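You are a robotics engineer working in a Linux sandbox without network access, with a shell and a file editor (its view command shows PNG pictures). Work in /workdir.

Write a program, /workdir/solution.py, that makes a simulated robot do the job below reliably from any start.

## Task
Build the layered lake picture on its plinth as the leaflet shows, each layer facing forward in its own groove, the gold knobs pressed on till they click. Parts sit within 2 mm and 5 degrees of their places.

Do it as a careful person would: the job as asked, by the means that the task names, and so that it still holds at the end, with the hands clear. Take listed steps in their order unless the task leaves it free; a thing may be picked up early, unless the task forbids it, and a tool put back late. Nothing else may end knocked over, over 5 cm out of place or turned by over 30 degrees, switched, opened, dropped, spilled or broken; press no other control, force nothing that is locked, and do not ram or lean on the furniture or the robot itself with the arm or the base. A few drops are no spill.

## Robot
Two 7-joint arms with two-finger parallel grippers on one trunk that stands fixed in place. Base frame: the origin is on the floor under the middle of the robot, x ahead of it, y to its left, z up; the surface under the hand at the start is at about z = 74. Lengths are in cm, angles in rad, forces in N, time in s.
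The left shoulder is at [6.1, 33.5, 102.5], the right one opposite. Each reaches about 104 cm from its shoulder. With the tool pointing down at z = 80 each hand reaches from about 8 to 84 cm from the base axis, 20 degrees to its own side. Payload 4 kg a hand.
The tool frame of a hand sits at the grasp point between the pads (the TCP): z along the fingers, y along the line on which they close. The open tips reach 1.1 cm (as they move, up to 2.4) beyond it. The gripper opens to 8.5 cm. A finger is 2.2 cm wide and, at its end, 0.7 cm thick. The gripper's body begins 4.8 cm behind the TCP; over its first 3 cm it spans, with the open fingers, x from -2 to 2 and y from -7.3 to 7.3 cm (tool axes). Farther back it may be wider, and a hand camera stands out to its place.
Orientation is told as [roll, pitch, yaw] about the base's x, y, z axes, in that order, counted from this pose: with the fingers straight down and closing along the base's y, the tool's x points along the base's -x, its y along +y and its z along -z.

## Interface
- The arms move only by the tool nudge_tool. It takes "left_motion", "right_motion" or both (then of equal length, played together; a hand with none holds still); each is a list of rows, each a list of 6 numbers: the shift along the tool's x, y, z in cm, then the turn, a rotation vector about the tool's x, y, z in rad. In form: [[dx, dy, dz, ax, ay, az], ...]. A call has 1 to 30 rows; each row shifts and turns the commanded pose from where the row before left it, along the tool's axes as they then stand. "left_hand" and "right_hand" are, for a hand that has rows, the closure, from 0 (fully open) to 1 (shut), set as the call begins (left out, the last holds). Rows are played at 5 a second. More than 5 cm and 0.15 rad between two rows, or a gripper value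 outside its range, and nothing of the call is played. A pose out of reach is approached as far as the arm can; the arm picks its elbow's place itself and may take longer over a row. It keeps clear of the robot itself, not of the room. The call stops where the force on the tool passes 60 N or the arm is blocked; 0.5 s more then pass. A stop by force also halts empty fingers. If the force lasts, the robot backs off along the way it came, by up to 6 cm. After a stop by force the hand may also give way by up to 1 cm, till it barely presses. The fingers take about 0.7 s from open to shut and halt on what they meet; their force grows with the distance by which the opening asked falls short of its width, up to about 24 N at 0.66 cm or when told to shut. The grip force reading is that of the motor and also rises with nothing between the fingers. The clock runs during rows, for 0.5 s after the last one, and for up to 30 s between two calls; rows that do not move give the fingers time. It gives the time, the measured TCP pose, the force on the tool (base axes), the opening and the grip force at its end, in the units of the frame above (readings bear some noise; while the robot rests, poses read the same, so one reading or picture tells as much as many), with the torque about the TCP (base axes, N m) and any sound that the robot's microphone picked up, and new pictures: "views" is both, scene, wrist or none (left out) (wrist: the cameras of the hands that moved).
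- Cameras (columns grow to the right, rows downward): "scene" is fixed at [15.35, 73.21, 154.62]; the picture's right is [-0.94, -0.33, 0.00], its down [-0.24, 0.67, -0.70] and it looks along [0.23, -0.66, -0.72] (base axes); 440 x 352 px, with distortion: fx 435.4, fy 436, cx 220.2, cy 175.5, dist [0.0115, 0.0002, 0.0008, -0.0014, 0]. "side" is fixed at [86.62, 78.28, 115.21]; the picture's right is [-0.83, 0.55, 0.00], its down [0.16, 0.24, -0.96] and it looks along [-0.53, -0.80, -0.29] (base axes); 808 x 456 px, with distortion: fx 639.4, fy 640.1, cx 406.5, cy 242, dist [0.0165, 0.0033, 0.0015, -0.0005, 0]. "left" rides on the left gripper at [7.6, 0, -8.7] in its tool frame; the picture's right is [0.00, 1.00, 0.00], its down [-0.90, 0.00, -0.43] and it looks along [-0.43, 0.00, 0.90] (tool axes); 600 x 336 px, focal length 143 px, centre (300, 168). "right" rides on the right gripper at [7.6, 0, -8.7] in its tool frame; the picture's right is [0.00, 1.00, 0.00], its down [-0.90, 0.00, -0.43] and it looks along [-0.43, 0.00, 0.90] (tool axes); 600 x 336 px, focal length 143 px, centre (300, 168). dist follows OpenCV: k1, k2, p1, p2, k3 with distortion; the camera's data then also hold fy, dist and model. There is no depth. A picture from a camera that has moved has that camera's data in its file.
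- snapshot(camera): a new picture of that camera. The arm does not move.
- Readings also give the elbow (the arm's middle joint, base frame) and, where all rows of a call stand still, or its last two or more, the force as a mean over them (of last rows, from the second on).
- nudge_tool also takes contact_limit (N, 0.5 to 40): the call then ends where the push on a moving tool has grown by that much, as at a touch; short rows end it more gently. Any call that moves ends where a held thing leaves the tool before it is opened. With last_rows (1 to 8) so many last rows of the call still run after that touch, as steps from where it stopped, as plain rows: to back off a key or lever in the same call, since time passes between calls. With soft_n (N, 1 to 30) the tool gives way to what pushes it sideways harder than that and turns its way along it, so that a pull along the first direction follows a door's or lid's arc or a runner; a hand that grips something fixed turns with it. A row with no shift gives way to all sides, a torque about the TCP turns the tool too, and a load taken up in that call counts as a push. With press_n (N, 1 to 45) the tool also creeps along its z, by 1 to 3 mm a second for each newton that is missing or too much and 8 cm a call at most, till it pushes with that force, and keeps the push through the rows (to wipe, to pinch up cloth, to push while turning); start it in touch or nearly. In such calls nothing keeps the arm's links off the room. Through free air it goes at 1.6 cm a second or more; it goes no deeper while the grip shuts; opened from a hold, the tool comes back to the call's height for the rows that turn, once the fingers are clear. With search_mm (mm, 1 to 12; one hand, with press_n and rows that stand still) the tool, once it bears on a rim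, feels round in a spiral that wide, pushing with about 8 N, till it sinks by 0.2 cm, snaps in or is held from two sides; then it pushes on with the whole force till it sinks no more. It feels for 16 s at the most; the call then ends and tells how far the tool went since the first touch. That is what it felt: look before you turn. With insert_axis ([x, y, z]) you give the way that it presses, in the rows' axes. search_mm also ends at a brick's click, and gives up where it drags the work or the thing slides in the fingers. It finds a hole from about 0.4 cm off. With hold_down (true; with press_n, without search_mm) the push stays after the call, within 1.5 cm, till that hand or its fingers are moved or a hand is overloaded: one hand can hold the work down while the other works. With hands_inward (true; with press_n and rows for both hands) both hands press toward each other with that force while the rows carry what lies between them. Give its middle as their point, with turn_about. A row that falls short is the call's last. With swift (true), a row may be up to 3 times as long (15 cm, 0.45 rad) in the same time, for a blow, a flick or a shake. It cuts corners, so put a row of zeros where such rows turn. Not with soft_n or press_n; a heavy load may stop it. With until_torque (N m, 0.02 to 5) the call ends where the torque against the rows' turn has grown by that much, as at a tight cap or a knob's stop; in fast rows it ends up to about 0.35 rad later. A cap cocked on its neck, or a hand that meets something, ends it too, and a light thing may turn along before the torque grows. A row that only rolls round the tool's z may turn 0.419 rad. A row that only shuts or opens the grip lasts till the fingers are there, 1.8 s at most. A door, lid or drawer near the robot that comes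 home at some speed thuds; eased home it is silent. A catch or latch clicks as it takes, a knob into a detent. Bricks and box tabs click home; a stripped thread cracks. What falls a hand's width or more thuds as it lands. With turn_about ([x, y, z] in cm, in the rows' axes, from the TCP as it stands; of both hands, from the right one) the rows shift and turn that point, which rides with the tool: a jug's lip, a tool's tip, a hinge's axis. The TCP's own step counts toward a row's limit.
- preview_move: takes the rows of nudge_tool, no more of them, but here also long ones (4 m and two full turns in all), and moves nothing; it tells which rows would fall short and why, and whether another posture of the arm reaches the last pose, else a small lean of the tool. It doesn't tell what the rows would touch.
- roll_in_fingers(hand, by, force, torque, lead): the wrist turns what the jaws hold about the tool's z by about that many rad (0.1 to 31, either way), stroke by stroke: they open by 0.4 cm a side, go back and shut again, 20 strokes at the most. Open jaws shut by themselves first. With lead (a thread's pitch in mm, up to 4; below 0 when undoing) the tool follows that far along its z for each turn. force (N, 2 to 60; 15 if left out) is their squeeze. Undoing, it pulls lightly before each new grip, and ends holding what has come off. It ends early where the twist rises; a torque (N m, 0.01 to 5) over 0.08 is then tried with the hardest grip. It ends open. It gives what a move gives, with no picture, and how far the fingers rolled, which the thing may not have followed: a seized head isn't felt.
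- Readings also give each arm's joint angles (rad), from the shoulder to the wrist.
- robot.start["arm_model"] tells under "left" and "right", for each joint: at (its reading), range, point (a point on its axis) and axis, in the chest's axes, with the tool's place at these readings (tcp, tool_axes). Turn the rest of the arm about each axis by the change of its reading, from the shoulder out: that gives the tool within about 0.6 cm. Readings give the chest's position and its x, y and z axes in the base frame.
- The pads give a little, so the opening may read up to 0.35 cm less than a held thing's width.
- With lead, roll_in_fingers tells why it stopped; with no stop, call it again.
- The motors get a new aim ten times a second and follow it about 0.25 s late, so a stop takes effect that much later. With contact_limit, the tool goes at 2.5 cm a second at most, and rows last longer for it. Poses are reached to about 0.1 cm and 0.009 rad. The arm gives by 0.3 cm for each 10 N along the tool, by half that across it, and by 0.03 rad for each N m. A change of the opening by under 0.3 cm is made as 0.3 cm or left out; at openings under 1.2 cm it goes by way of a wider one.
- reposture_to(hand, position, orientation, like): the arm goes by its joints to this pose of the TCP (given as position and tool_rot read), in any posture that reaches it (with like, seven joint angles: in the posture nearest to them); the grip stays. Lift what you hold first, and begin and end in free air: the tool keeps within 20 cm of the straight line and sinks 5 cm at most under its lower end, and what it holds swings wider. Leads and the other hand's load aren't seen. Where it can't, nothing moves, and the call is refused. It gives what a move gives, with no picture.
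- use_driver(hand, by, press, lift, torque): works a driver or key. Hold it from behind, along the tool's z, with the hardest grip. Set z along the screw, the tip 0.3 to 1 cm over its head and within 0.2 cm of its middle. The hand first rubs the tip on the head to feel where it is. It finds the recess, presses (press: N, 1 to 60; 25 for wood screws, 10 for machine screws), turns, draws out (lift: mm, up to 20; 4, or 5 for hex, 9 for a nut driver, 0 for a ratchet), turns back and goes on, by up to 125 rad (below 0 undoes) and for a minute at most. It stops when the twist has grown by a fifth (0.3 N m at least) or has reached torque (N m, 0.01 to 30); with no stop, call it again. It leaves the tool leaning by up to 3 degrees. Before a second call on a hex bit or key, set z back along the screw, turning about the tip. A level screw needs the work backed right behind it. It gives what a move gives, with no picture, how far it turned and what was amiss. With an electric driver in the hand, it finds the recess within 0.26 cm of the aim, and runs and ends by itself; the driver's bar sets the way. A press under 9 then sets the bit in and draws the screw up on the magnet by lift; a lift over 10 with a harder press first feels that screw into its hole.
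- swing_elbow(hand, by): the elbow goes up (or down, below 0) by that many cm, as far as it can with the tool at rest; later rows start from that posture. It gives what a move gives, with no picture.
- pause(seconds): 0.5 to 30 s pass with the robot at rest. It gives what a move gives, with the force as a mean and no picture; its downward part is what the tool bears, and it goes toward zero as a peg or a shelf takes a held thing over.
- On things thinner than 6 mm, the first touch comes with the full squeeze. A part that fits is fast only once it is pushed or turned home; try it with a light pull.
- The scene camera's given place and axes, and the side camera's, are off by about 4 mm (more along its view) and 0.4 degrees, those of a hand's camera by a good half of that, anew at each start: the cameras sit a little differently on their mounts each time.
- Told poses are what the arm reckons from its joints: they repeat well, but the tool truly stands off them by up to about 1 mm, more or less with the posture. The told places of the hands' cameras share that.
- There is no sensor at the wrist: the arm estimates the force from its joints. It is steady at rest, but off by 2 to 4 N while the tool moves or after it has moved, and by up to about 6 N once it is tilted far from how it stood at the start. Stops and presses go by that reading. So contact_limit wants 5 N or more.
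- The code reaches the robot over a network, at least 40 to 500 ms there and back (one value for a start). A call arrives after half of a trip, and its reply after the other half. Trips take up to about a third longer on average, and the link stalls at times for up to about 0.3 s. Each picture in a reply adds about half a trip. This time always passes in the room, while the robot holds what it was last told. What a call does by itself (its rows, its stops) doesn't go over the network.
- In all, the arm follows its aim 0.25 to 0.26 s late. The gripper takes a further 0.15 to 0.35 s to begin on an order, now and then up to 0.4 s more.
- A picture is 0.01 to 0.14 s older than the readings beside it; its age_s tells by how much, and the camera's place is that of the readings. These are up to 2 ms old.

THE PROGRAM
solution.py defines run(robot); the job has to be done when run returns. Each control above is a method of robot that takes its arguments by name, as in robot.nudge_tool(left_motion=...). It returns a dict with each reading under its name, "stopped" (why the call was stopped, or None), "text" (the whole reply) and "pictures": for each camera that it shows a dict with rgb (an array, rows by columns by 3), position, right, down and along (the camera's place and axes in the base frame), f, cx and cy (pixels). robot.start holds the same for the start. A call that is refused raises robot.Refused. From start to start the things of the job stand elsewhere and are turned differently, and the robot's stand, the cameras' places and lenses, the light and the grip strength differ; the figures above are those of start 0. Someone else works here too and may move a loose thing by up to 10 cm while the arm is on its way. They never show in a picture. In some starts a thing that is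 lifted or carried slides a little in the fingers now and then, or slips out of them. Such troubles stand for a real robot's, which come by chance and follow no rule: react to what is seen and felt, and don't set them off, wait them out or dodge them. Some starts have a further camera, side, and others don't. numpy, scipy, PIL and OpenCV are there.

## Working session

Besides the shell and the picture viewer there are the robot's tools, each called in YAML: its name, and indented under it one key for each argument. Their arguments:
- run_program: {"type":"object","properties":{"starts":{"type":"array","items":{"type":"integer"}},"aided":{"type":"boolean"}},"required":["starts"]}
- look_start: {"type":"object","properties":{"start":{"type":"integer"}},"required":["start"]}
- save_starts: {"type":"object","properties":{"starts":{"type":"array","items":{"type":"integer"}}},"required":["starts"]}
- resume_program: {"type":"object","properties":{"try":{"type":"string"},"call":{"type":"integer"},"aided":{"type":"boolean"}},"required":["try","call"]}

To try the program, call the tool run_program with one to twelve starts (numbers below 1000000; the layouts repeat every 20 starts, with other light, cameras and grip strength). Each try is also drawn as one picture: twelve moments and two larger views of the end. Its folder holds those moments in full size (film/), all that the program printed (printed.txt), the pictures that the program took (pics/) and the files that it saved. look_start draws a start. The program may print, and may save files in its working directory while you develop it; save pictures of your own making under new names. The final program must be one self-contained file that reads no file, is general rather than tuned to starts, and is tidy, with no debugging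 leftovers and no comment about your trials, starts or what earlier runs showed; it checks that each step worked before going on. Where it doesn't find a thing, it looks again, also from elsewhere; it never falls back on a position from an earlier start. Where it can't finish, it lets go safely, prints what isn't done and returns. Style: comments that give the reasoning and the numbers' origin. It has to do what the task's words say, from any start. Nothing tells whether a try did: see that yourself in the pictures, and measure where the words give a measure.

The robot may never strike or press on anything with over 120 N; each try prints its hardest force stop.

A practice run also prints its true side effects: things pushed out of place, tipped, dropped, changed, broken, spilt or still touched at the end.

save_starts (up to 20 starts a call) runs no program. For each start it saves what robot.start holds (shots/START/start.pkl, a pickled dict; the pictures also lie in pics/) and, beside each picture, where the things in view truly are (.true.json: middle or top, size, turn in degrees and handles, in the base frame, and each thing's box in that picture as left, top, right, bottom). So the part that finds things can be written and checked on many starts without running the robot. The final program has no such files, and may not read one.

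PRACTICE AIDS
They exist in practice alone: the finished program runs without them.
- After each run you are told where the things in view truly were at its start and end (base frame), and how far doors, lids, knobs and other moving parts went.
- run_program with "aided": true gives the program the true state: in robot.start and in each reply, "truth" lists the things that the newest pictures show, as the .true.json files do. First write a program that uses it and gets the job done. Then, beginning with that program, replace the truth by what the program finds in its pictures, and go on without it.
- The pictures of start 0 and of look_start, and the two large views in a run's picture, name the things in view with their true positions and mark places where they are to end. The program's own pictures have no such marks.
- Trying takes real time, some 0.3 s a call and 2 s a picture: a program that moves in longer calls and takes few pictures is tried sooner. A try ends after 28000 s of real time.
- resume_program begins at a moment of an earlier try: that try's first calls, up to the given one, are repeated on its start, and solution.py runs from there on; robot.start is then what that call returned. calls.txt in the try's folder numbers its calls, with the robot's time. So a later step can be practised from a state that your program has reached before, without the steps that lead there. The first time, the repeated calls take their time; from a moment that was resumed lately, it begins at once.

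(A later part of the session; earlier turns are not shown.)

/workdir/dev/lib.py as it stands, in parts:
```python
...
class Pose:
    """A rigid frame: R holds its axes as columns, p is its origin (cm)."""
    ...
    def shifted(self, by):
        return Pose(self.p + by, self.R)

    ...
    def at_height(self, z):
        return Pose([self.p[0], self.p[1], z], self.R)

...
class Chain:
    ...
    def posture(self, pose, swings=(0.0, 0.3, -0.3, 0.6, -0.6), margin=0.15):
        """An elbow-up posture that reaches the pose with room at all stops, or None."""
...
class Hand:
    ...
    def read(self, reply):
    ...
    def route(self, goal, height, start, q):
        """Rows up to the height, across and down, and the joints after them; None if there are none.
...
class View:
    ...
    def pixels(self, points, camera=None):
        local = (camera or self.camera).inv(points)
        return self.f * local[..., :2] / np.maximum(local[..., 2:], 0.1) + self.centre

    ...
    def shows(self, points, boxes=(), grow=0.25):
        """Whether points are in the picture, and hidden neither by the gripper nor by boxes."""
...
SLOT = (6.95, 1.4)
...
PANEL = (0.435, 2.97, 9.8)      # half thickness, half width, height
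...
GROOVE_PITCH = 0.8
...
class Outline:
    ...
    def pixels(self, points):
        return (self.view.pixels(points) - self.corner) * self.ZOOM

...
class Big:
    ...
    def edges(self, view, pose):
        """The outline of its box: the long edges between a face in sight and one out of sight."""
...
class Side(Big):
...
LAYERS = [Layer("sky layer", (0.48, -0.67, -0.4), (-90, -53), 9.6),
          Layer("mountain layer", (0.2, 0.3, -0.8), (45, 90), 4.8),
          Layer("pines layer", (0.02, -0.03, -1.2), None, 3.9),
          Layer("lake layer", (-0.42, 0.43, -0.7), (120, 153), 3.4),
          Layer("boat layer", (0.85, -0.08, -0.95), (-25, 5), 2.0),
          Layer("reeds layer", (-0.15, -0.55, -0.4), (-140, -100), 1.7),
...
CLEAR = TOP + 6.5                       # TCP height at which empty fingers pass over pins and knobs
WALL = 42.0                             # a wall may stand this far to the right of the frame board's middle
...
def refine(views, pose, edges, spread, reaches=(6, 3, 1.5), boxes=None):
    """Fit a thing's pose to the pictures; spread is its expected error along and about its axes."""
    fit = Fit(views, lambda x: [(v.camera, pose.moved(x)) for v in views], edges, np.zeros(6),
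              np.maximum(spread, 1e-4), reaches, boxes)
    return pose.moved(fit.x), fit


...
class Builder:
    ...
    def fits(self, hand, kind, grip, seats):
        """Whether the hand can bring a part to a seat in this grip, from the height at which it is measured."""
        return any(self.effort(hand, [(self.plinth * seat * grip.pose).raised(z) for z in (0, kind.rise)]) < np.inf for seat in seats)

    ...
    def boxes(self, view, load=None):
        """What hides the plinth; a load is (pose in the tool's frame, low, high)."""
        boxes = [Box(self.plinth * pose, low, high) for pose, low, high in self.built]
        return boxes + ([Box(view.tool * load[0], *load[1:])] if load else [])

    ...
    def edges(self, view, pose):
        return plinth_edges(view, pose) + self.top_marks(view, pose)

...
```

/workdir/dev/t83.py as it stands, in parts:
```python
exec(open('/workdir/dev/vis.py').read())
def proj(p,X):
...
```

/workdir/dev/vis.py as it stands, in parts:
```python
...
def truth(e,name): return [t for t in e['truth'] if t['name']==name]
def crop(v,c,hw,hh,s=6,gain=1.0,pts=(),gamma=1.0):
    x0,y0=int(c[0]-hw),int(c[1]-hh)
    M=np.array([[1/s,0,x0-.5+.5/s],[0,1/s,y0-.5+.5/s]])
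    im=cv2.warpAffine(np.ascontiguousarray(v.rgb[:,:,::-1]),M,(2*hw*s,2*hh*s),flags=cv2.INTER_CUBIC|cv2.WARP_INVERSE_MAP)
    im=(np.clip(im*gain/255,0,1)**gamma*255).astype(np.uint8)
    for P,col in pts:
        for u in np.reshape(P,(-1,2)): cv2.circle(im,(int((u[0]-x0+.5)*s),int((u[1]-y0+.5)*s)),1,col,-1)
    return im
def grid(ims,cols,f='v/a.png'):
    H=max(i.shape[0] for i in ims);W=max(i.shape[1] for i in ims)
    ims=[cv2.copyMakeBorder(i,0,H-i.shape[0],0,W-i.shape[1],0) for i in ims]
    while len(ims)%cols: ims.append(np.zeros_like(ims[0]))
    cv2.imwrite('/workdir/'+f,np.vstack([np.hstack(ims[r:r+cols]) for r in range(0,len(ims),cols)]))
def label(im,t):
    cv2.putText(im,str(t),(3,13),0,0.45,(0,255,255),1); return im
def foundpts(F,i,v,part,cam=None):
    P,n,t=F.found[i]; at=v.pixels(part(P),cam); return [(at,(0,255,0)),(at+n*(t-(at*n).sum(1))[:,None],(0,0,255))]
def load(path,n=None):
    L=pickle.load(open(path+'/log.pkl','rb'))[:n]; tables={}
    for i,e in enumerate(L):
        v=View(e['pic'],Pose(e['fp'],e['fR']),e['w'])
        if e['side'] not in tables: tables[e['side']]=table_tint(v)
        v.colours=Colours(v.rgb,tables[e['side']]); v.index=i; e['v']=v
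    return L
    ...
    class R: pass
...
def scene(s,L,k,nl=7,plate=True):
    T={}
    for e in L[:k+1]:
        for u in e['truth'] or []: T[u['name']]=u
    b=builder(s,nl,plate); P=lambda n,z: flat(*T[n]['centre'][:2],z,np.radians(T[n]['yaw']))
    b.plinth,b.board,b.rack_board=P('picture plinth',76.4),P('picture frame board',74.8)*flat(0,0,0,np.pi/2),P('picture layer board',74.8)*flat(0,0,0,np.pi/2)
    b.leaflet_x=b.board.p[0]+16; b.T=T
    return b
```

```bash
cd /workdir; for r in 205 313; do echo "#### $r"; sed -n '/== set_rose/,$p' runs/031_start$r/notes.txt | grep -v "as much as was ask" | grep -v "^  miss" | cut -c1-175 | head -42; done
```

```text
#### 205
== set_rose ['green rose', 1] right 309 t505
  small green rose 74 [ 31.52 -19.2   75.96] [0. 0. 1.] cost 1.22 lead 1.42
  way None [34.42  5.43 75.65] lean 22 pick 22 put 22 False [0.   0.   1.61]
  before grip [-0.03 -0.04  0.  ]
  gripped 2.20 37 N [ 0.01  0.01 -0.01]
  ~true in hand 76 pegged paper rose [-0.29 -0.03  2.31] tilt 0
   #323 t526 nudge r {} [ 31.78 -19.82  79.14] F [-1.5 -0.1 -0.2] w 2.15 stopped in row 2 (right hand): the held thing left the tool 
!! set_rose the part slipped out of the right hand 323 
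== set_rose ['green rose', 1] right 325 t527
   before swing [-1.   -0.56 -1.19  1.91 -0.51  1.47 -0.08]
   #328 t534 swing r {'hand': 'right', 'by': 30} [ 23.99 -11.52 103.49] F [-0.4 -0.6  0. ] w 2.15 right hand out of reach, approached as far as the arm can: row 1 [-0.59 -0.08
   #330 t539 repos r {'hand': 'right'} [ 35.99 -11.43 103.41] F [-0.1 -1.   0.7] w 2.15  [ 0.59  0.17 -0.04  1.71  0.01  1.26 -0.62]
   #333 t543 nudge r {'right_hand': 0.17647058823529416} [ 9.96 -4.71 81.89] F [ 0.5 -1.1  0.6] w 6.99 heard: thud 
  not green rose [ 19.63 -12.66  75.7 ] 0 False
  small green rose 86 [29.98 -9.76 74.62] [0.88 0.   0.47] cost 1.20 lead 0.94
!! set_rose the green rose can't be gripped as it lies 346 
== set_rose ['green rose', 1] left 348 t564
  small green rose 90 [29.8  -9.89 74.93] [ 0.88 -0.05  0.47] cost 0.73 lead 1.61
!! set_rose the green rose can't be gripped as it lies 356 
== set_rose ['green rose', 1] right 358 t589
  small green rose 94 [29.88 -9.81 74.58] [0.88 0.   0.47] cost 1.26 lead 0.92
!! set_rose the green rose can't be gripped as it lies 365 
== set_rose ['green rose', 1] left 367 t608
   before swing [ 0.33  0.37  1.15  1.59 -0.34  1.41 -1.5 ]
   #369 t612 swing l {'hand': 'left', 'by': 30} [ 42.22  51.56 105.26] F [-0.7  0.2 -0.6] w 6.99 left hand out of reach, approached as far as the arm can: row 1 [ 0.01  0.26  
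  small green rose 98 [29.86 -9.83 74.87] [ 0.88 -0.09  0.47] cost 0.50 lead 1.84
!! set_rose the green rose can't be gripped as it lies 375 
== set_rose ['green rose', 1] right 377 t628
  small green rose 102 [30.   -9.83 74.82] [0.88 0.   0.47] cost 1.10 lead 1.00
!! set_rose the green rose can't be gripped as it lies 384 
== set_rose ['green rose', 1] left 386 t649
  small green rose 106 [29.91 -9.9  74.83] [ 0.88 -0.05  0.47] cost 0.52 lead 1.70
!! set_rose the green rose can't be gripped as it lies 393 
== set_rose ['green rose', 1] right 395 t668
  small green rose 110 [29.93 -9.81 74.69] [ 0.88 -0.05  0.47] cost 1.06 lead 1.07
!! set_rose the green rose can't be gripped as it lies 402 
== set_rose ['green rose', 1] left 404 t687
  small green rose 114 [29.97 -9.86 74.87] [ 0.88 -0.05  0.47] cost 0.70 lead 1.58
!! set_rose the green rose can't be gripped as it lies 411 
#### 313
== set_rose ['green rose', 1] right 349 t596
  small green rose 89 [ 41.23 -19.21  75.78] [0. 0. 1.] cost 1.20 lead 1.15
  way None [45.95  3.93 75.65] lean 22 pick 23 put 22 False [0.   0.   1.61]
  before grip [ 0.08  0.14 -0.03]
  gripped 2.28 17 N [-0.01 -0.03  0.07]
  ~true in hand 91 pegged paper rose [-0.3  -0.15  2.23] tilt 0
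  ~true in hand 92 pegged paper rose [-0.35 -0.02  2.19] tilt 1
  plinth 92 [0.1  0.01 0.04] -0.34 [0.01 0.01] 110 119
  front 92 [ 0.02 -0.02 -0.04] -0.15568253437417345 [0.01 0.01] 77 81
  rim 0.03
   #371 t641 nudge r {'press_n': 9, 'insert_axis': [-0.38388499999363634, 0.004616885317869496, 0.9233693687522059], 'search_mm': 4} [45.5   3.12 79.03] F [0.8 0.7 1.7] w 2.28
  search [-0.09 -0.16  0.54] 0.79 0.73
  rose top 0.12
== set_rose ['pink rose', -1] right 377 t652
  small pink rose 94 [ 24.8  -17.73  74.63] [-0.87 -0.14  0.47] cost 0.33 lead 1.69
  way right [ 41.98 -14.1   75.12] lean 68 pick 6 put 6 True [0.   0.   1.46]
  before grip [-0.01 -0.05  0.01]
  gripped 2.23 31 N [-0.11  0.04  0.05]
  ~true in hand 96 pegged paper rose [0.58 0.1  1.8 ] tilt 61
   #389 t680 nudge r {} [ 24.09 -17.98  77.12] F [-0.6  1.  -0.1] w 2.28 stopped in row 1 (right hand): the held thing left the tool 
!! set_rose the part slipped out of the right hand 389 
== set_rose ['pink rose', -1] right 391 t682
   #400 t694 nudge r {'right_hand': 0.17647058823529416} [30.22 20.03 81.94] F [-0.2  1.5 -0.6] w 7.0 heard: thud 
  not pink rose [30.71 20.4  75.7 ] 0 False
!! set_rose no loose pink rose is to be seen 405 
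== set_rose ['pink rose', -1] left 407 t702
   #409 t708 repos r {'hand': 'right'} [ 42.38 -47.13 105.19] F [-0.3  0.6  2.2] w 7.0  [-0.34  0.2   0.04  1.61 -0.01  1.33  0.38]
  small pink rose 110 [41.81 16.73 75.3 ] [ 0.  0. -1.] cost 1.25 lead 1.30
!! set_rose the pink rose can't be gripped as it lies 420 
== set_rose ['pink rose', -1] right 422 t730
  not pink rose [41.7  17.12 75.7 ] 0 False
!! set_rose no loose pink rose is to be seen 433 
== set_rose ['pink rose', -1] left 435 t751
  small pink rose 122 [41.8  16.74 75.26] [ 0.  0. -1.] cost 1.26 lead 1.32
!! set_rose the pink rose can't be gripped as it lies 446 
== set_rose ['pink rose', -1] right 448 t772
   before swing [-0.69  0.4  -1.03  2.01  0.42  0.96  1.53]
   #449 t773 swing l {'hand': 'left', 'by': 30} [39.39 29.31 92.72] F [ 0.2 -0.6 -1.3] w 7.0 left hand out of reach, approached as far as the arm can: row 1 [-0.46  0.3  -0.69
  not pink rose [41.73 17.09 75.7 ] 0 False
   #460 t796 repos r {'hand': 'right'} [ 24.33 -32.33 103.44] F [-0.2  1.1  1.3] w 7.0  [ 0.04 -0.29  0.    2.13  0.    1.3  -0.03]
!! set_rose no loose pink rose is to be seen 462 
== set_rose ['pink rose', -1] left 464 t799
```

```bash
cd /workdir; grep -h "gripped 2\.[0-9]* " runs/0{26,27,31}_*/notes.txt | awk '{print $2,$3}' | sort | tr '\n' ';'; echo; grep -n "right_hand" runs/031_start205/calls.txt | tail -30 | head -12 | cut -c1-220; sed -n '/== set_rose/,$p' runs/031_start216/notes.txt | grep -v "as much as was ask" | grep -v "^  miss" | cut -c1-175 | head -70
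```

```text
2.01 34;2.16 13;2.20 37;2.22 17;2.23 12;2.23 31;2.24 13;2.24 13;2.24 14;2.24 14;2.24 14;2.24 18;2.24 19;2.26 16;2.27 12;2.27 14;2.27 14;2.27 14;2.27 14;2.27 14;2.28 12;2.28 17;2.29 19;2.29 21;2.31 14;2.32 12;2.32 14;2.32 14;2.32 18;2.35 17;
== set_rose ['green rose', 1] right 391 t623
  small green rose 103 [ 41.56 -34.17  76.  ] [0. 0. 1.] cost 1.24 lead 1.83
  way None [ 39.68 -11.62  75.65] lean 22 pick 22 put 22 False [0.   0.   1.61]
  before grip [-0.06 -0.04 -0.01]
   before swing [ 1.15  0.94  1.33  2.19 -0.84  0.73 -0.74]
   #400 t642 swing r {'hand': 'right', 'by': 30} [ 41.42 -33.69  81.84] F [-1.5  1.1 -0.2] w 3.39 right hand out of reach, approached as far as the arm can: row 1 [ 0.64  0.56
  gripped 2.24 13 N [ 0.01  0.05 -0.01]
  ~true in hand 105 pegged paper rose [-0.32  0.11  2.32] tilt 1
  ~true in hand 106 pegged paper rose [-0.42  0.04  2.29] tilt 1
  plinth 106 [-0.04  0.03  0.09] -0.17 [0.01 0.01] 98 119
  front 106 [ 0.06 -0.03 -0.02] -0.14016582877875533 [0.01 0.01] 80 82
  rim 0.03
  search [-0.35 -0.13  0.43] 0.90 0.73
  rose top 0.06
== set_rose ['pink rose', -1] right 422 t696
  not pink rose [ 33.08 -15.09  75.7 ] 1 False
  small pink rose 113 [33.39 -7.47 75.17] [ 0.  0. -1.] cost 0.70 lead 1.79
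  way right [ 42.7  -39.84  76.91] lean 135 pick 45 put 21 True [-0.8   0.    2.06]
  before grip [-0.01 -0.12  0.01]
  gripped 2.24 14 N [0.02 0.02 0.05]
  ~true in hand 115 pegged paper rose [-0.34  0.06  1.45] tilt 179
  small pink rose 118 [ 42.7 -37.1  76. ] [ 0. -0. -1.] cost 0.60 lead 1.34
  way right [ 38.5  -30.96  76.91] lean 142 pick 38 put 28 False [0.8  0.   2.21]
  before grip [ 0.02  0.04 -0.01]
  gripped 2.27 14 N [-0.02  0.02  0.  ]
  ~true in hand 120 pegged paper rose [0.28 0.04 1.64] tilt 180
  small pink rose 123 [ 38.4  -33.78  75.99] [ 0. -0. -1.] cost 0.53 lead 1.73
  way right [ 41.47 -28.17  76.91] lean 142 pick 38 put 28 False [0.8  0.   2.21]
  before grip [ 0.03  0.02 -0.01]
  gripped 2.32 18 N [-0.06  0.03 -0.06]
  ~true in hand 125 pegged paper rose [0.35 0.08 1.69] tilt 179
   #488 t812 repos r {'hand': 'right'} [ 41.49 -28.31  98.67] F [-2.8 -0.4  1.1] w 2.32  [ 0.45  0.09 -0.1   2.1   0.63  0.92 -1.71]
  small pink rose 128 [ 43.26 -30.32  76.05] [ 0.  0. -1.] cost 0.59 lead 1.59
  way right [ 32.5  -33.36  76.91] lean 158 pick 22 put 44 True [-0.4   0.    2.21]
  before grip [0.02 0.04 0.  ]
  gripped 2.27 14 N [ 0.01  0.04 -0.05]
  ~true in hand 130 pegged paper rose [-0.22  0.01  1.56] tilt 179
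  small pink rose 133 [ 32.49 -36.11  75.99] [ 0. -0. -1.] cost 0.61 lead 1.56
!! set_rose the pink rose can't be gripped as it lies 520 
== set_rose ['pink rose', -1] left 522 t873
  small pink rose 137 [ 32.41 -36.19  75.95] [ 0.  0. -1.] cost 1.03 lead 1.19
  way left [28.27 -3.63 76.11] lean 135 pick 45 put 21 True [-0.8   0.    2.06]
  before grip [-0.06 -0.07  0.01]
   before swing [ 0.55  1.5  -1.35  0.87  0.67  1.01  1.14]
   #532 t899 swing l {'hand': 'left', 'by': 30} [ 32.93 -35.52  80.91] F [ 1.3 -0.7 -2.1] w 3.44 left hand out of reach, approached as far as the arm can: row 1 [ 0.78  1.22 -
  gripped 2.32 14 N [-0.02 -0.    0.01]
  ~true in hand 139 pegged paper rose [-0.38 -0.02  1.43] tilt 180
  small pink rose 142 [28.36 -3.69 74.6 ] [0.59 0.66 0.47] cost 0.59 lead 1.56
  way None [39.68 -3.57 75.65] lean 38 pick 24 put 37 False [0.   0.   1.76]
  before grip [ 0.16  0.07 -0.18]
  gripped 2.24 14 N [-0.    0.03  0.03]
  ~true in hand 144 pegged paper rose [-0.26  0.04  2.32] tilt 62
  ~true in hand 145 pegged paper rose [-0.3  -0.14  2.39] tilt 1
  plinth 145 [ 0.3   0.03 -0.06] 1.82 [0.01 0.01] 74 143
  ~true in hand 146 pegged paper rose [-0.26 -0.06  2.36] tilt 37
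  sought plinth [ 43.  -10.5  76.4] 0.5683512687683105
  plinth 146 [-0.07 -0.25 -0.01] -0.72 [0.02 0.01] 174 276
  ~true in hand 147 pegged paper rose [-0.26 -0.09  2.36] tilt 0
  plinth 147 [-0.02 -0.02 -0.03] 0.07 [0.01 0.02] 76 145
  ~true in hand 148 pegged paper rose [-0.26  0.    2.34] tilt 38
  sought plinth [43.  -9.3 76.4] 0.5692968964576721
  plinth 148 [ 0.1  -0.32  0.01] -0.76 [0.02 0.01] 181 278
  ~true in hand 149 pegged paper rose [-0.3  -0.05  2.33] tilt 1
  plinth 149 [-0.21 -0.01 -0.03] 0.12 [0.02 0.01] 74 144
  ~true in hand 150 pegged paper rose [-0.21 -0.03  2.36] tilt 38
  sought plinth [43.  -9.9 76.4] 0.5575188994407654
  plinth 150 [-0.18 -0.27  0.01] -0.76 [0.04 0.01] 158 277
!! set_rose the plinth can't be measured 572 
  ~true in hand 151 pegged paper rose [-0.24 -0.02  2.36] tilt 38
== set_rose ['pink rose', -1] left 579 t986
```

```bash
cd /workdir; cat > dev/t86.py <<'E'
exec(open('/workdir/dev/vis.py').read())
L=load('runs/031_start216',149)
last=None
for i,e in enumerate(L):
    t=truth(e,'picture plinth')
    if t and (last is None or np.abs(np.r_[t[0]['centre'],t[0]['yaw'],t[0]['tilt']]-last).max()>0.15): last=np.r_[t[0]['centre'],t[0]['yaw'],t[0]['tilt']]; print(i,e['tag'],e['n'],last)
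ims=[]
for k in (145,146):
    b=scene(216,L,k); v=L[k]['v']; held=Pose([-0.3,0,2.3],L[k]['v'].tool.R.T)*Pose([0,0,-1.9])
    pose,fit=refine([v],b.plinth,b.edges,[.5,.5,.05,0,0,.05],boxes=lambda view:b.boxes(view,(held,[-1.2,-1.2,-1],[1.2,1.2,2.6]))); print(k,fit.x,fit.count,fit.sought,[ (u['name'],u['centre'],u['yaw'],u['tilt']) for u in L[k]['truth'] if 'plate' in u['name'] or 'plinth' in u['name']])
    allp=np.concatenate([e.points for e in b.edges(v,pose)]); allp=pose(allp); allp=allp[v.shows(allp,b.boxes(v))]
    ims.append(crop(v,v.pixels(b.plinth([0,0,5])),150,130,3,1.3,[(v.pixels(allp),(255,255,0))]+foundpts(fit,0,v,pose)[1:],0.8))
grid(ims,2)
E
python3 dev/t86.py
```

```text
0 look_down<survey 3 [ 43.   -7.5  75.2 -90.    0. ]
107 close_looks<inspect 424 [ 42.7  -7.6  75.2 -88.    0. ]
145 [ 0.24 -0.11 -0.02  0.    0.    0.01] 118 144 [('picture plinth', [42.7, -7.6, 75.2], -88.0, 0), ('open top plate', [44.1, -7.6, 86.5], 92.0, 0)]
146 [ 0.11 -0.07  0.02  0.    0.    0.01] 242 275 [('picture plinth', [42.7, -7.6, 75.2], -88.0, 0), ('open top plate', [44.1, -7.6, 86.5], 92.0, 0)]
```

View /workdir/v/a.png

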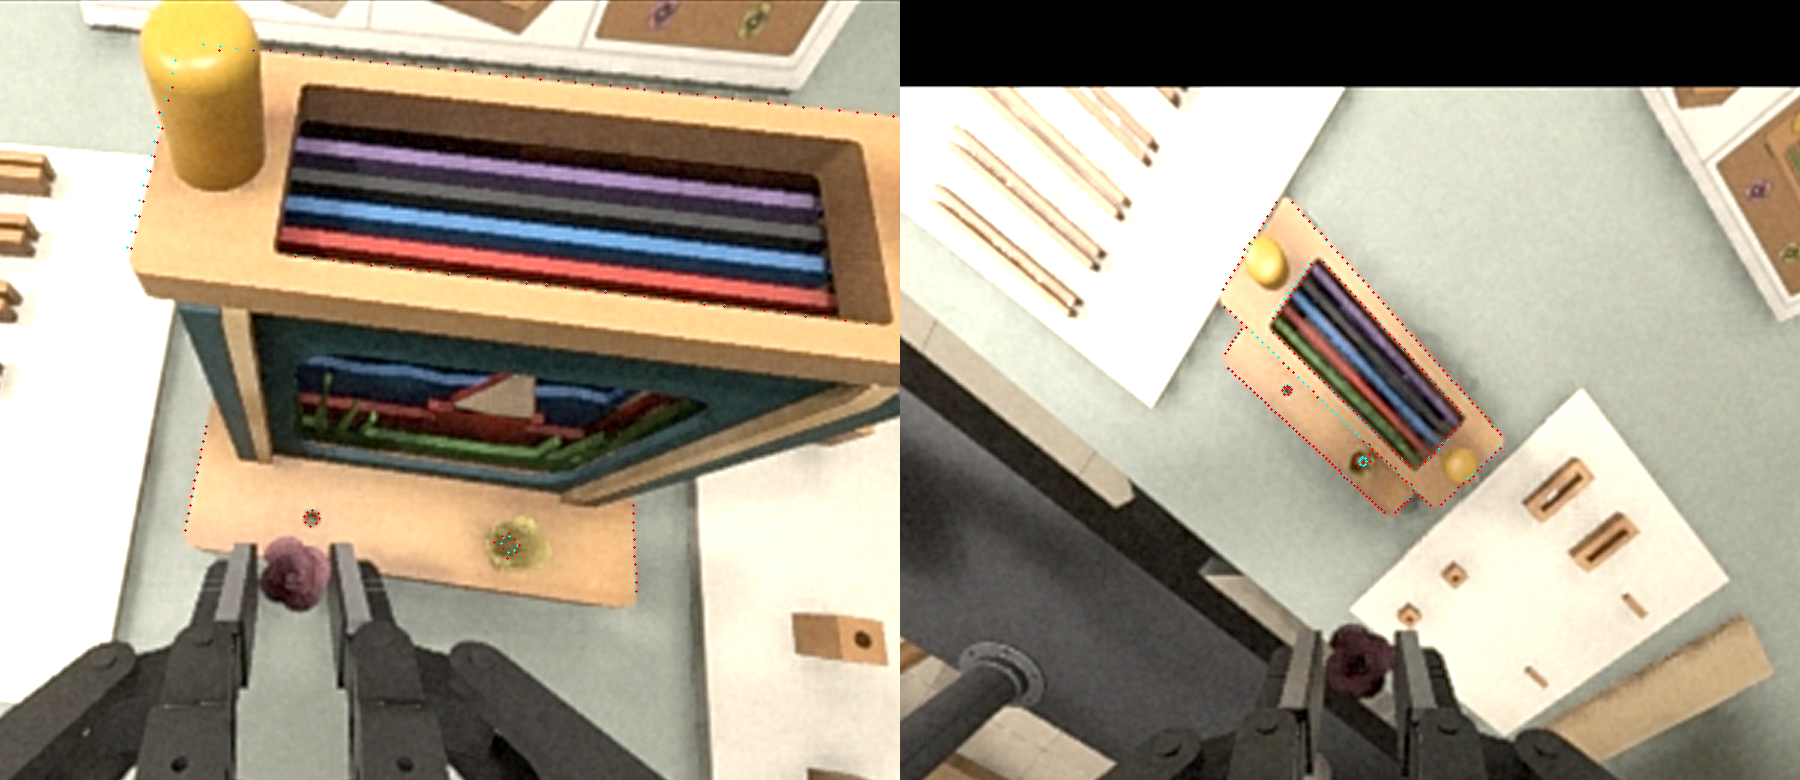

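```bash
cd /workdir; sed -n "/== set_layer \['pines/,\$p" runs/031_start302/notes.txt | grep -v "as much as was ask" | grep -v "^  miss\|give " | cut -c1-210 | head -44
```

```text
== set_layer ['pines layer'] left 110 t176
pines layer 29 [ 0.01 -0.05 -0.14] [-0.1   0.   -0.13] [0.02 0.02] 40 40 
  gripped 0.24 34 N [ 0.01 -0.04  0.03]
  ~true in hand 30 pines layer [-0.13  0.01  4.37] tilt 0
   #118 t190 nudge l {} [ 38.35  12.63 101.18] F [ 1.   1.3 -1.3] w 0.0 heard: thud | stopped in row 17 (left hand): the held thing left the tool 
!! set_layer the part slipped out of the left hand 118 
== set_layer ['pines layer'] left 120 t190
  sought pines layer 4 [40.51 17.28 76.29] tilt 66 cost 0.01
   before swing [ 1.2   0.06  1.1   2.19 -0.07  0.92 -0.06]
   #133 t211 swing l {'hand': 'left', 'by': 30} [32.89 28.36 94.5 ] F [ 0.1 -0.4 -0.4] w 0.0 left hand out of reach, approached as far as the arm can: row 1 [ 1.2   0.06  1.1   2.19 -0.07  0.93 -0.06]
   before swing [ 1.36 -0.06  1.01  2.25  0.06  0.92  1.18]
   #136 t214 swing l {'hand': 'left', 'by': 30} [29.44 24.88 94.51] F [ 0.4  0.9 -0.1] w 0.0 left hand out of reach, approached as far as the arm can: row 1 [ 1.36 -0.06  1.01  2.25  0.06  0.92  1.18]
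   #138 t219 repos l {'hand': 'left'} [51.46 24.92 96.75] F [-1.1  0.3  0.3] w 0.0  [0.18 0.43 0.01 1.57 0.   1.15 1.4 ]
  sought pines layer 4 [40.52 17.36 76.14] tilt 65 cost 0.01
  found 39 [40.52 17.41 76.21] tilt 65 yaw 3 396 440
  plan cost 28.8 left [ 5.96 -1.95  7.35] [0. 1. 0.] 0.97 tilt 25 2
  near 3 42 [-0.1   0.17 -0.13] [-0.19 -0.11 -0.39] [0.01 0.02 0.01] 243 251
  gripped 0.84 40 N [-0.   -0.03  0.03]
  ~true in hand 43 pines layer [-2.37 -6.03  1.89] tilt 66
  near 3 46 [ 0.48  0.63 -0.13] [ 2.25 -0.2  -6.41] [0.04 0.01 0.03] 225 288
  gripped 0.28 35 N [ 0.02  0.02 -0.  ]
  ~true in hand 47 pines layer [1.44 0.21 4.53] tilt 48
   before swing [ 2.22 -0.82  1.16  1.77  0.35  1.04  1.02]
   #168 t266 swing l {'hand': 'left', 'by': 30} [ 39.41   7.23 115.01] F [-1.2  0.4 -0.8] w 2.2 left hand out of reach, approached as far as the arm can: row 1 [ 2.03 -0.18  1.77  1.77 -0.63  1.2   1.98]
!! set_layer out of the right hand's reach 170 
  ~true in hand 48 pines layer [1.44 0.21 4.54] tilt 48
   #173 t280 repos r {'hand': 'right'} [ 23.56   1.57 108.69] F [0.4 0.8 0.4] w 0.28  [ 1.15 -0.11 -0.04  1.93  0.15  0.9   2.79]
== set_layer ['pines layer'] left 179 t296
   #181 t302 repos r {'hand': 'right'} [ 42.46 -51.53 105.12] F [-0.5 -0.1  1.2] w 1.4  [-0.48  0.25 -0.01  1.55  0.    1.34  2.04]
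   before swing [ 1.87 -0.34  2.12  1.6   0.29  1.37  1.79]
   #183 t304 swing l {'hand': 'left', 'by': 30} [ 41.64  51.36 105.24] F [0.  0.4 0.1] w 2.2 left hand out of reach, approached as far as the arm can: row 1 [ 1.99 -0.29  2.32  1.6   0.21  1.35  1.88]
   #185 t311 repos l {'hand': 'left'} [31.69 -8.48 99.48] F [-0.1  0.1 -0.4] w 2.2  [ 1.04  0.47  0.04  1.42 -0.02  1.26  2.14]
  sought pines layer 4 [20.03  7.79 74.37] tilt 83 cost 0.25
  sought pines layer 4 [20.13  7.91 74.58] tilt 83 cost 0.27
  found 56 [19.76  7.81 74.28] tilt 89 yaw 142 176 440
!! set_layer the pines layer can't be gripped as it lies 201 
== set_layer ['pines layer'] left 203 t339
  sought pines layer 4 [20.02  7.87 74.43] tilt 85 cost 0.26
  sought pines layer 4 [20.22  7.84 75.  ] tilt 83 cost 0.26
  found 65 [19.82  7.78 74.27] tilt 89 yaw 142 177 440
!! set_layer the pines layer can't be gripped as it lies 219 
== set_layer ['pines layer'] left 221 t373
   #229 t387 repos l {'hand': 'left'} [30.85 15.43 99.54] F [-0.2 -0.6 -0.5] w 2.2  [ 0.62  0.05  0.02  1.98 -0.    1.11  0.96]
  sought pines layer 4 [20.46  5.64 74.93] tilt 84 cost 0.25
```

```bash
cd /workdir; sed -n "/== set_side/,\$p" runs/031_start306/notes.txt | grep -v "as much as was ask" | grep -v "^  miss\|give \|~true" | cut -c1-230 | head -64
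```

```text
== set_side [] right 3 t3
cal right [0.06 0.15 0.2 ] [-0.14 -0.02 -0.04] [0.11 0.19 0.  ] 580 600
   before swing [ 1.2   0.43  1.18  1.57 -0.4   1.41 -1.55]
   #12 t24 swing r {'hand': 'right', 'by': 30} [ 44.6  -16.44 104.43] F [-1.4 -0.3 -1.5] w 8.53 right hand out of reach, approached as far as the arm can: row 1 [ 0.64  0.28  0.31  1.54 -0.09  1.33 -1.88]
  board [ 52.6 -23.7  74.8] 0.0 0.7730144262313843
  side [ 60.4 -23.4  76.4] 0.71 [0.08 0.31]
  side [ 60.4 -16.5  76.4] 0.68 [0.12 0.42]
side seen 6 [-0.04  0.01 -0.03] [-0.06 -0.03 -0.19] 76 80
  gripped 1.40 31 N [-0.04 -0.01  0.02]
  plinth 8 [ 0.02 -0.05 -0.07] 0.18 [0.01 0.02] 113 122
  rim -0.03
  fed [0. 0. 0.] [-0.02 -0.04  0.16] 1.21 1.30
   #34 t68 nudge r {} [60.46 12.08 91.99] F [-2.3 -0.9 -0.7] w 3.38 right hand out of reach, approached as far as the arm can: row 2 (row 2: joint 4 at its end (1 is at the shoulder); short by 1.8 cm and 0.0 rad) 
!! set_side the right hand fell short of its aim 36 
== set_side [] right 38 t73
   #40 t79 repos r {'hand': 'right'} [ 46.56 -17.53 104.41] F [-2.   1.1  0. ] w 3.38  [ 0.38  0.31  0.03  1.5  -0.01  1.34 -1.92]
  board [ 52.6 -23.7  74.8] 0.0 0.7958698272705078
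  side [ 60.4 -23.4  76.4] 0.78 [0.19 0.36]
side seen 12 [ 0.09 -0.15 -0.02] [-0.04  0.01 -0.04] 65 80
  gripped 1.40 31 N [ 0.02  0.04 -0.05]
!! set_side the right hand fell short of its aim 54 
== set_side [] right 60 t117
  sought side 4 [ 52.5  -21.43  75.98] tilt 83 cost 0.00
  sought side 4 [ 52.39 -21.39  75.89] tilt 82 cost 0.00
  found 22 [ 52.52 -21.49  75.79] tilt 98 yaw -162 214 304
  plan cost 22.4 right [1.53 0.   1.5 ] [-1.  0.  0.] 6.0 tilt 8 1
cal left [ 0.4  -0.09 -0.13] [0.15 0.02 0.  ] [-0.25 -0.18 -0.  ] 487 600
  near 3 28 [-0.84  0.3   0.65] [0.35 0.38 2.26] [0.05 0.02 0.02] 119 155
  gripped 6.05 30 N [ 0.11 -0.29 -0.38]
  near 3 32 [ 0.67 -0.05 -0.64] [-3.09 -3.61  1.47] [0.07 0.09 0.14] 57 130
!! set_side the fingers met something on their way 106 
== set_side [] right 116 t243
  sought side 4 [ 52.51 -21.83  76.09] tilt 98 cost 0.00
  sought side 4 [ 52.27 -21.77  75.82] tilt 98 cost 0.00
  found 41 [ 52.53 -21.8   75.78] tilt 97 yaw -158 230 304
  plan cost 26.2 right [1.53 0.   3.5 ] [-1.  0.  0.] 6.0 tilt 7 1
  near 3 44 [-0.17 -0.03  0.26] [-1.04 -2.15  1.47] [0.05 0.03 0.02] 98 180
  gripped 6.05 31 N [ 0.05  0.02 -0.06]
  near 3 48 [ 0.47 -0.2  -1.08] [1.06 1.92 6.3 ] [0.09 0.13 0.06] 53 111
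  gripped 1.44 31 N [ 0.02 -0.    0.01]
   #161 t332 repos l {'hand': 'left'} [ 61.8    6.22 106.69] F [ 0.4 -1.7  0.4] w 1.4  [ 0.45  0.83  0.04  0.52 -0.03  1.79  0.89]
   #162 t334 nudge l {} [61.82  6.24 94.44] F [-1.  -1.6  0.2] w 1.4 stops so far: 1, the hardest at 60 N | stopped in row 5 (left hand): the force on the tool passed its limit at 60 N (the readings are from after the stop) 
!! set_side the left hand stopped in row 5 (left hand): the force on the tool passed its limit at 60 N (the readings are from after the stop); the commanded pose is now the measured one 162 
== set_side [] right 169 t354
  sought side 4 [40.88  3.62 80.79] tilt 179 cost 0.12
  sought side 4 [40.6   3.51 80.49] tilt 5 cost 0.13
  found 58 [40.54  3.47 80.13] tilt 0 yaw -166 266 304
  plan cost 0.0 right [0.26 0.   9.19] [ 0.  0. -1.] 1.4 tilt 0 None
  near 3 61 [ 0.02  0.26 -0.29] [ 0.7  -0.07 -0.44] [0.02 0.04 0.05] 194 218
  gripped 1.40 31 N [ 0.01  0.   -0.03]
  plinth 63 [ 0.97 -0.23 -0.06] -0.55 [0.02 0.01] 150 176
  rim 2.93
  slid 64 -0.51 -2.4 4 12
  rim 0.04
  fed [ 0.07 -0.34  0.  ] [-0.38 -0.22  0.24] 1.20 1.30
   #273 t535 nudge r {} [61.99  9.43 92.82] F [-2.5  1.3  2. ] w 3.38 right hand out of reach, approached as far as the arm can: row 1 (row 1: joint 4 at its end (1 is at the shoulder); short by 0.6 cm and 0.0 rad) | stops so far:
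!! set_side the right hand fell short of its aim 275 
== set_side [] right 277 t540
   #279 t546 repos r {'hand': 'right'} [ 42.32 -51.25 105.22] F [-3.3  1.7  0.2] w 3.38 stops so far: 1, the hardest at 60 N [-0.44  0.24  0.04  1.57 -0.01  1.33 -1.88]
  sought side 4 [56.47  4.94 77.1 ] tilt 90 cost 0.06
  sought side 4 [56.33  4.83 77.13] tilt 90 cost 0.00
  found 73 [56.36  4.86 76.83] tilt 90 yaw -27 234 304
  plan cost 42.6 left [-1.31  0.    0.6 ] [0.88 0.   0.48] 6.0 tilt 29 1
  near 3 76 [0.04 0.05 0.83] [ 0.23 -2.59  1.1 ] [0.05 0.02 0.18] 125 145
```

```bash
cd /workdir; cat > dev/t87.py <<'E'
exec(open('/workdir/dev/vis.py').read())
L=load('runs/031_start302',49); b=scene(302,L,47,2,False); kind=LAYERS[2]; hand=b.right
b.right.chain.wall=b.board.p[1]-WALL
hand.q=L[47]['q']; hand.aim=Pose(L[47]['ap'],L[47]['aR']); print(hand.q,hand.aim.p,hand.chain.limits.T)
groove=Pose([0, SLOT[1] + GROOVE_PITCH * (3 - 2), 0])
for i,g in enumerate(kind.usual):
    print(i,b.fits(hand,kind,g,[groove]),[np.round(hand.chain.posture(p,margin=.25),2) if hand.chain.posture(p,margin=.25) is not None else None for p in [b.plinth*groove*g.pose]+[b.plinth*Pose([0,y,PANEL[2]+3.5])*g.pose for y in (7.5,-7.5)]])
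g=kind.usual[2]
for y in (7.5,-7.5):
    goal=b.plinth*Pose([0,y,PANEL[2]+3.5])*g.pose; print(goal.p,hand.route(goal,CLEAR+12,hand.aim,hand.q) is not None)
    inward = (hand.chain.points[1] * [1, 0.7, 0] + [36, 0, 0] - goal.p) * [1, 1, 0]
    for share in (0,.3,.6,1):
        via=goal.shifted(share*inward).at_height(CLEAR+16); q=hand.chain.posture(via); print('  ',q,q is not None and hand.route(goal,CLEAR+12,via,q) is not None)
E
python3 dev/t87.py; sed -n 160,172p runs/031_start302/calls.txt | cut -c1-200
```

```text
[ 0.12  0.24 -0.07  1.69 -0.84  1.19  0.01] [ 44.5   -3.46 111.13] [[-3.05 -2.2  -3.05  0.03 -3.05 -2.04 -3.05]
 [ 3.05  2.2   3.05  2.53  3.05  2.04  3.05]]
0 False [array([ 1.24,  0.67,  0.6 ,  1.67, -0.45,  0.94, -2.69]), None, array([ 0.85,  0.5 ,  0.3 ,  1.39, -0.15,  1.27, -2.76])]
1 True [array([ 0.86,  0.62,  0.  ,  1.65, -0.  ,  0.87,  0.06]), array([ 0.97,  0.46,  0.  ,  1.44, -0.  ,  1.24, -0.05]), array([ 0.67,  0.5 ,  0.  ,  1.39, -0.  ,  1.26,  0.26])]
2 True [array([ 1.07,  0.44,  0.3 ,  2.17, -1.05,  0.2 , -2.04]), array([ 0.49,  0.22, -0.6 ,  1.94,  0.33,  0.59,  2.78]), array([ 0.57,  0.22,  0.  ,  1.9 , -0.27,  0.62, -2.6 ])]
3 False [array([0.88, 0.95, 0.  , 1.04, 0.02, 1.6 , 0.04]), None, None]
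4 False [array([ 1.26,  0.62,  0.6 ,  1.78, -0.43,  0.89, -2.68]), None, array([ 0.85,  0.43,  0.3 ,  1.5 , -0.13,  1.22, -2.75])]
5 True [array([ 0.87,  0.67,  0.  ,  1.54, -0.  ,  0.93,  0.06]), array([ 0.97,  0.53,  0.  ,  1.33, -0.  ,  1.28, -0.05]), array([ 0.68,  0.56,  0.  ,  1.27, -0.  ,  1.31,  0.24])]
[32.48  6.28 99.36] False
   None False
   [ 0.43 -0.03 -0.3   1.85 -0.12  0.87 -2.89] False
   [ 0.41 -0.1   0.    1.92 -0.27  0.94 -2.51] False
   [-0.05 -0.06  0.    1.88 -0.42  1.09 -2.01] False
[44.46 -2.75 99.36] True
   [ 0.57  0.13  0.    1.68 -0.19  0.91 -2.7 ] True
   [ 0.42  0.05  0.    1.78 -0.27  0.93 -2.52] True
   [ 0.24 -0.01  0.    1.84 -0.34  0.98 -2.31] True
   [-0.05 -0.06  0.    1.88 -0.42  1.09 -2.01] True
160 254.8 s snapshot
161 255.7 s nudge_tool
162 258.4 s nudge_tool
163 259.4 s nudge_tool
164 259.4 s snapshot
165 260.6 s nudge_tool
166 261.4 s nudge_tool
167 262.8 s nudge_tool
168 265.7 s swing_elbow
169 268.7 s nudge_tool
170 269.6 s nudge_tool
171 269.8 s snapshot
172 270.6 s nudge_tool
```

```bash
cd /workdir; grep -n "true in hand \(29\|3[0-3]\|4[5-9]\)" runs/031_start306/notes.txt; cat > dev/t88.py <<'E'
exec(open('/workdir/dev/vis.py').read())
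L=load('runs/031_start306',50); kind=Side(); ims=[]
for k0 in (29,45):
    giver=L[k0]['v']; 
    for k in range(k0+1,k0+4):
        v=L[k]['v']; t=[u for u in L[k]['truth'] if 'side' in u['name']]; t=min(t,key=lambda u:np.linalg.norm(np.array(u['centre'])-[46,0,108])); print(k,t['centre'],t['yaw'],t['tilt'],t['size'],v.tool.p)
        ims.append(label(crop(v,v.pixels(np.array(t['centre'])),100,90,3,1.3,[],0.8),k))
grid(ims,3)
E
python3 dev/t88.py
```

```text
37:  ~true in hand 29 grooved frame side [-3.14 -0.17  0.25] tilt 97
41:  ~true in hand 33 grooved frame side [-3.11 -0.03  0.38] tilt 44
50:  ~true in hand 45 grooved frame side [-1.41 -0.12  0.41] tilt 98
53:  ~true in hand 49 grooved frame side [0.25 0.08 3.25] tilt 43
30 [46.0, -1.3, 108.9] -86.0 44 [1.4, 6.0, 13.0] [ 46.07   5.16 120.4 ]
31 [46.0, -1.2, 108.9] -86.0 44 [1.4, 6.0, 13.0] [ 46.05  12.18 113.3 ]
32 [46.0, -1.3, 108.9] -86.0 44 [1.4, 6.0, 13.0] [ 45.99   8.71 116.92]
46 [46.0, -0.6, 108.7] -85.0 43 [1.4, 6.0, 13.0] [ 46.03   5.16 120.38]
47 [46.0, -0.6, 108.7] -85.0 43 [1.4, 6.0, 13.0] [ 45.98  12.19 113.32]
48 [46.0, -0.6, 108.7] -85.0 43 [1.4, 6.0, 13.0] [ 46.07   8.68 116.86]
```

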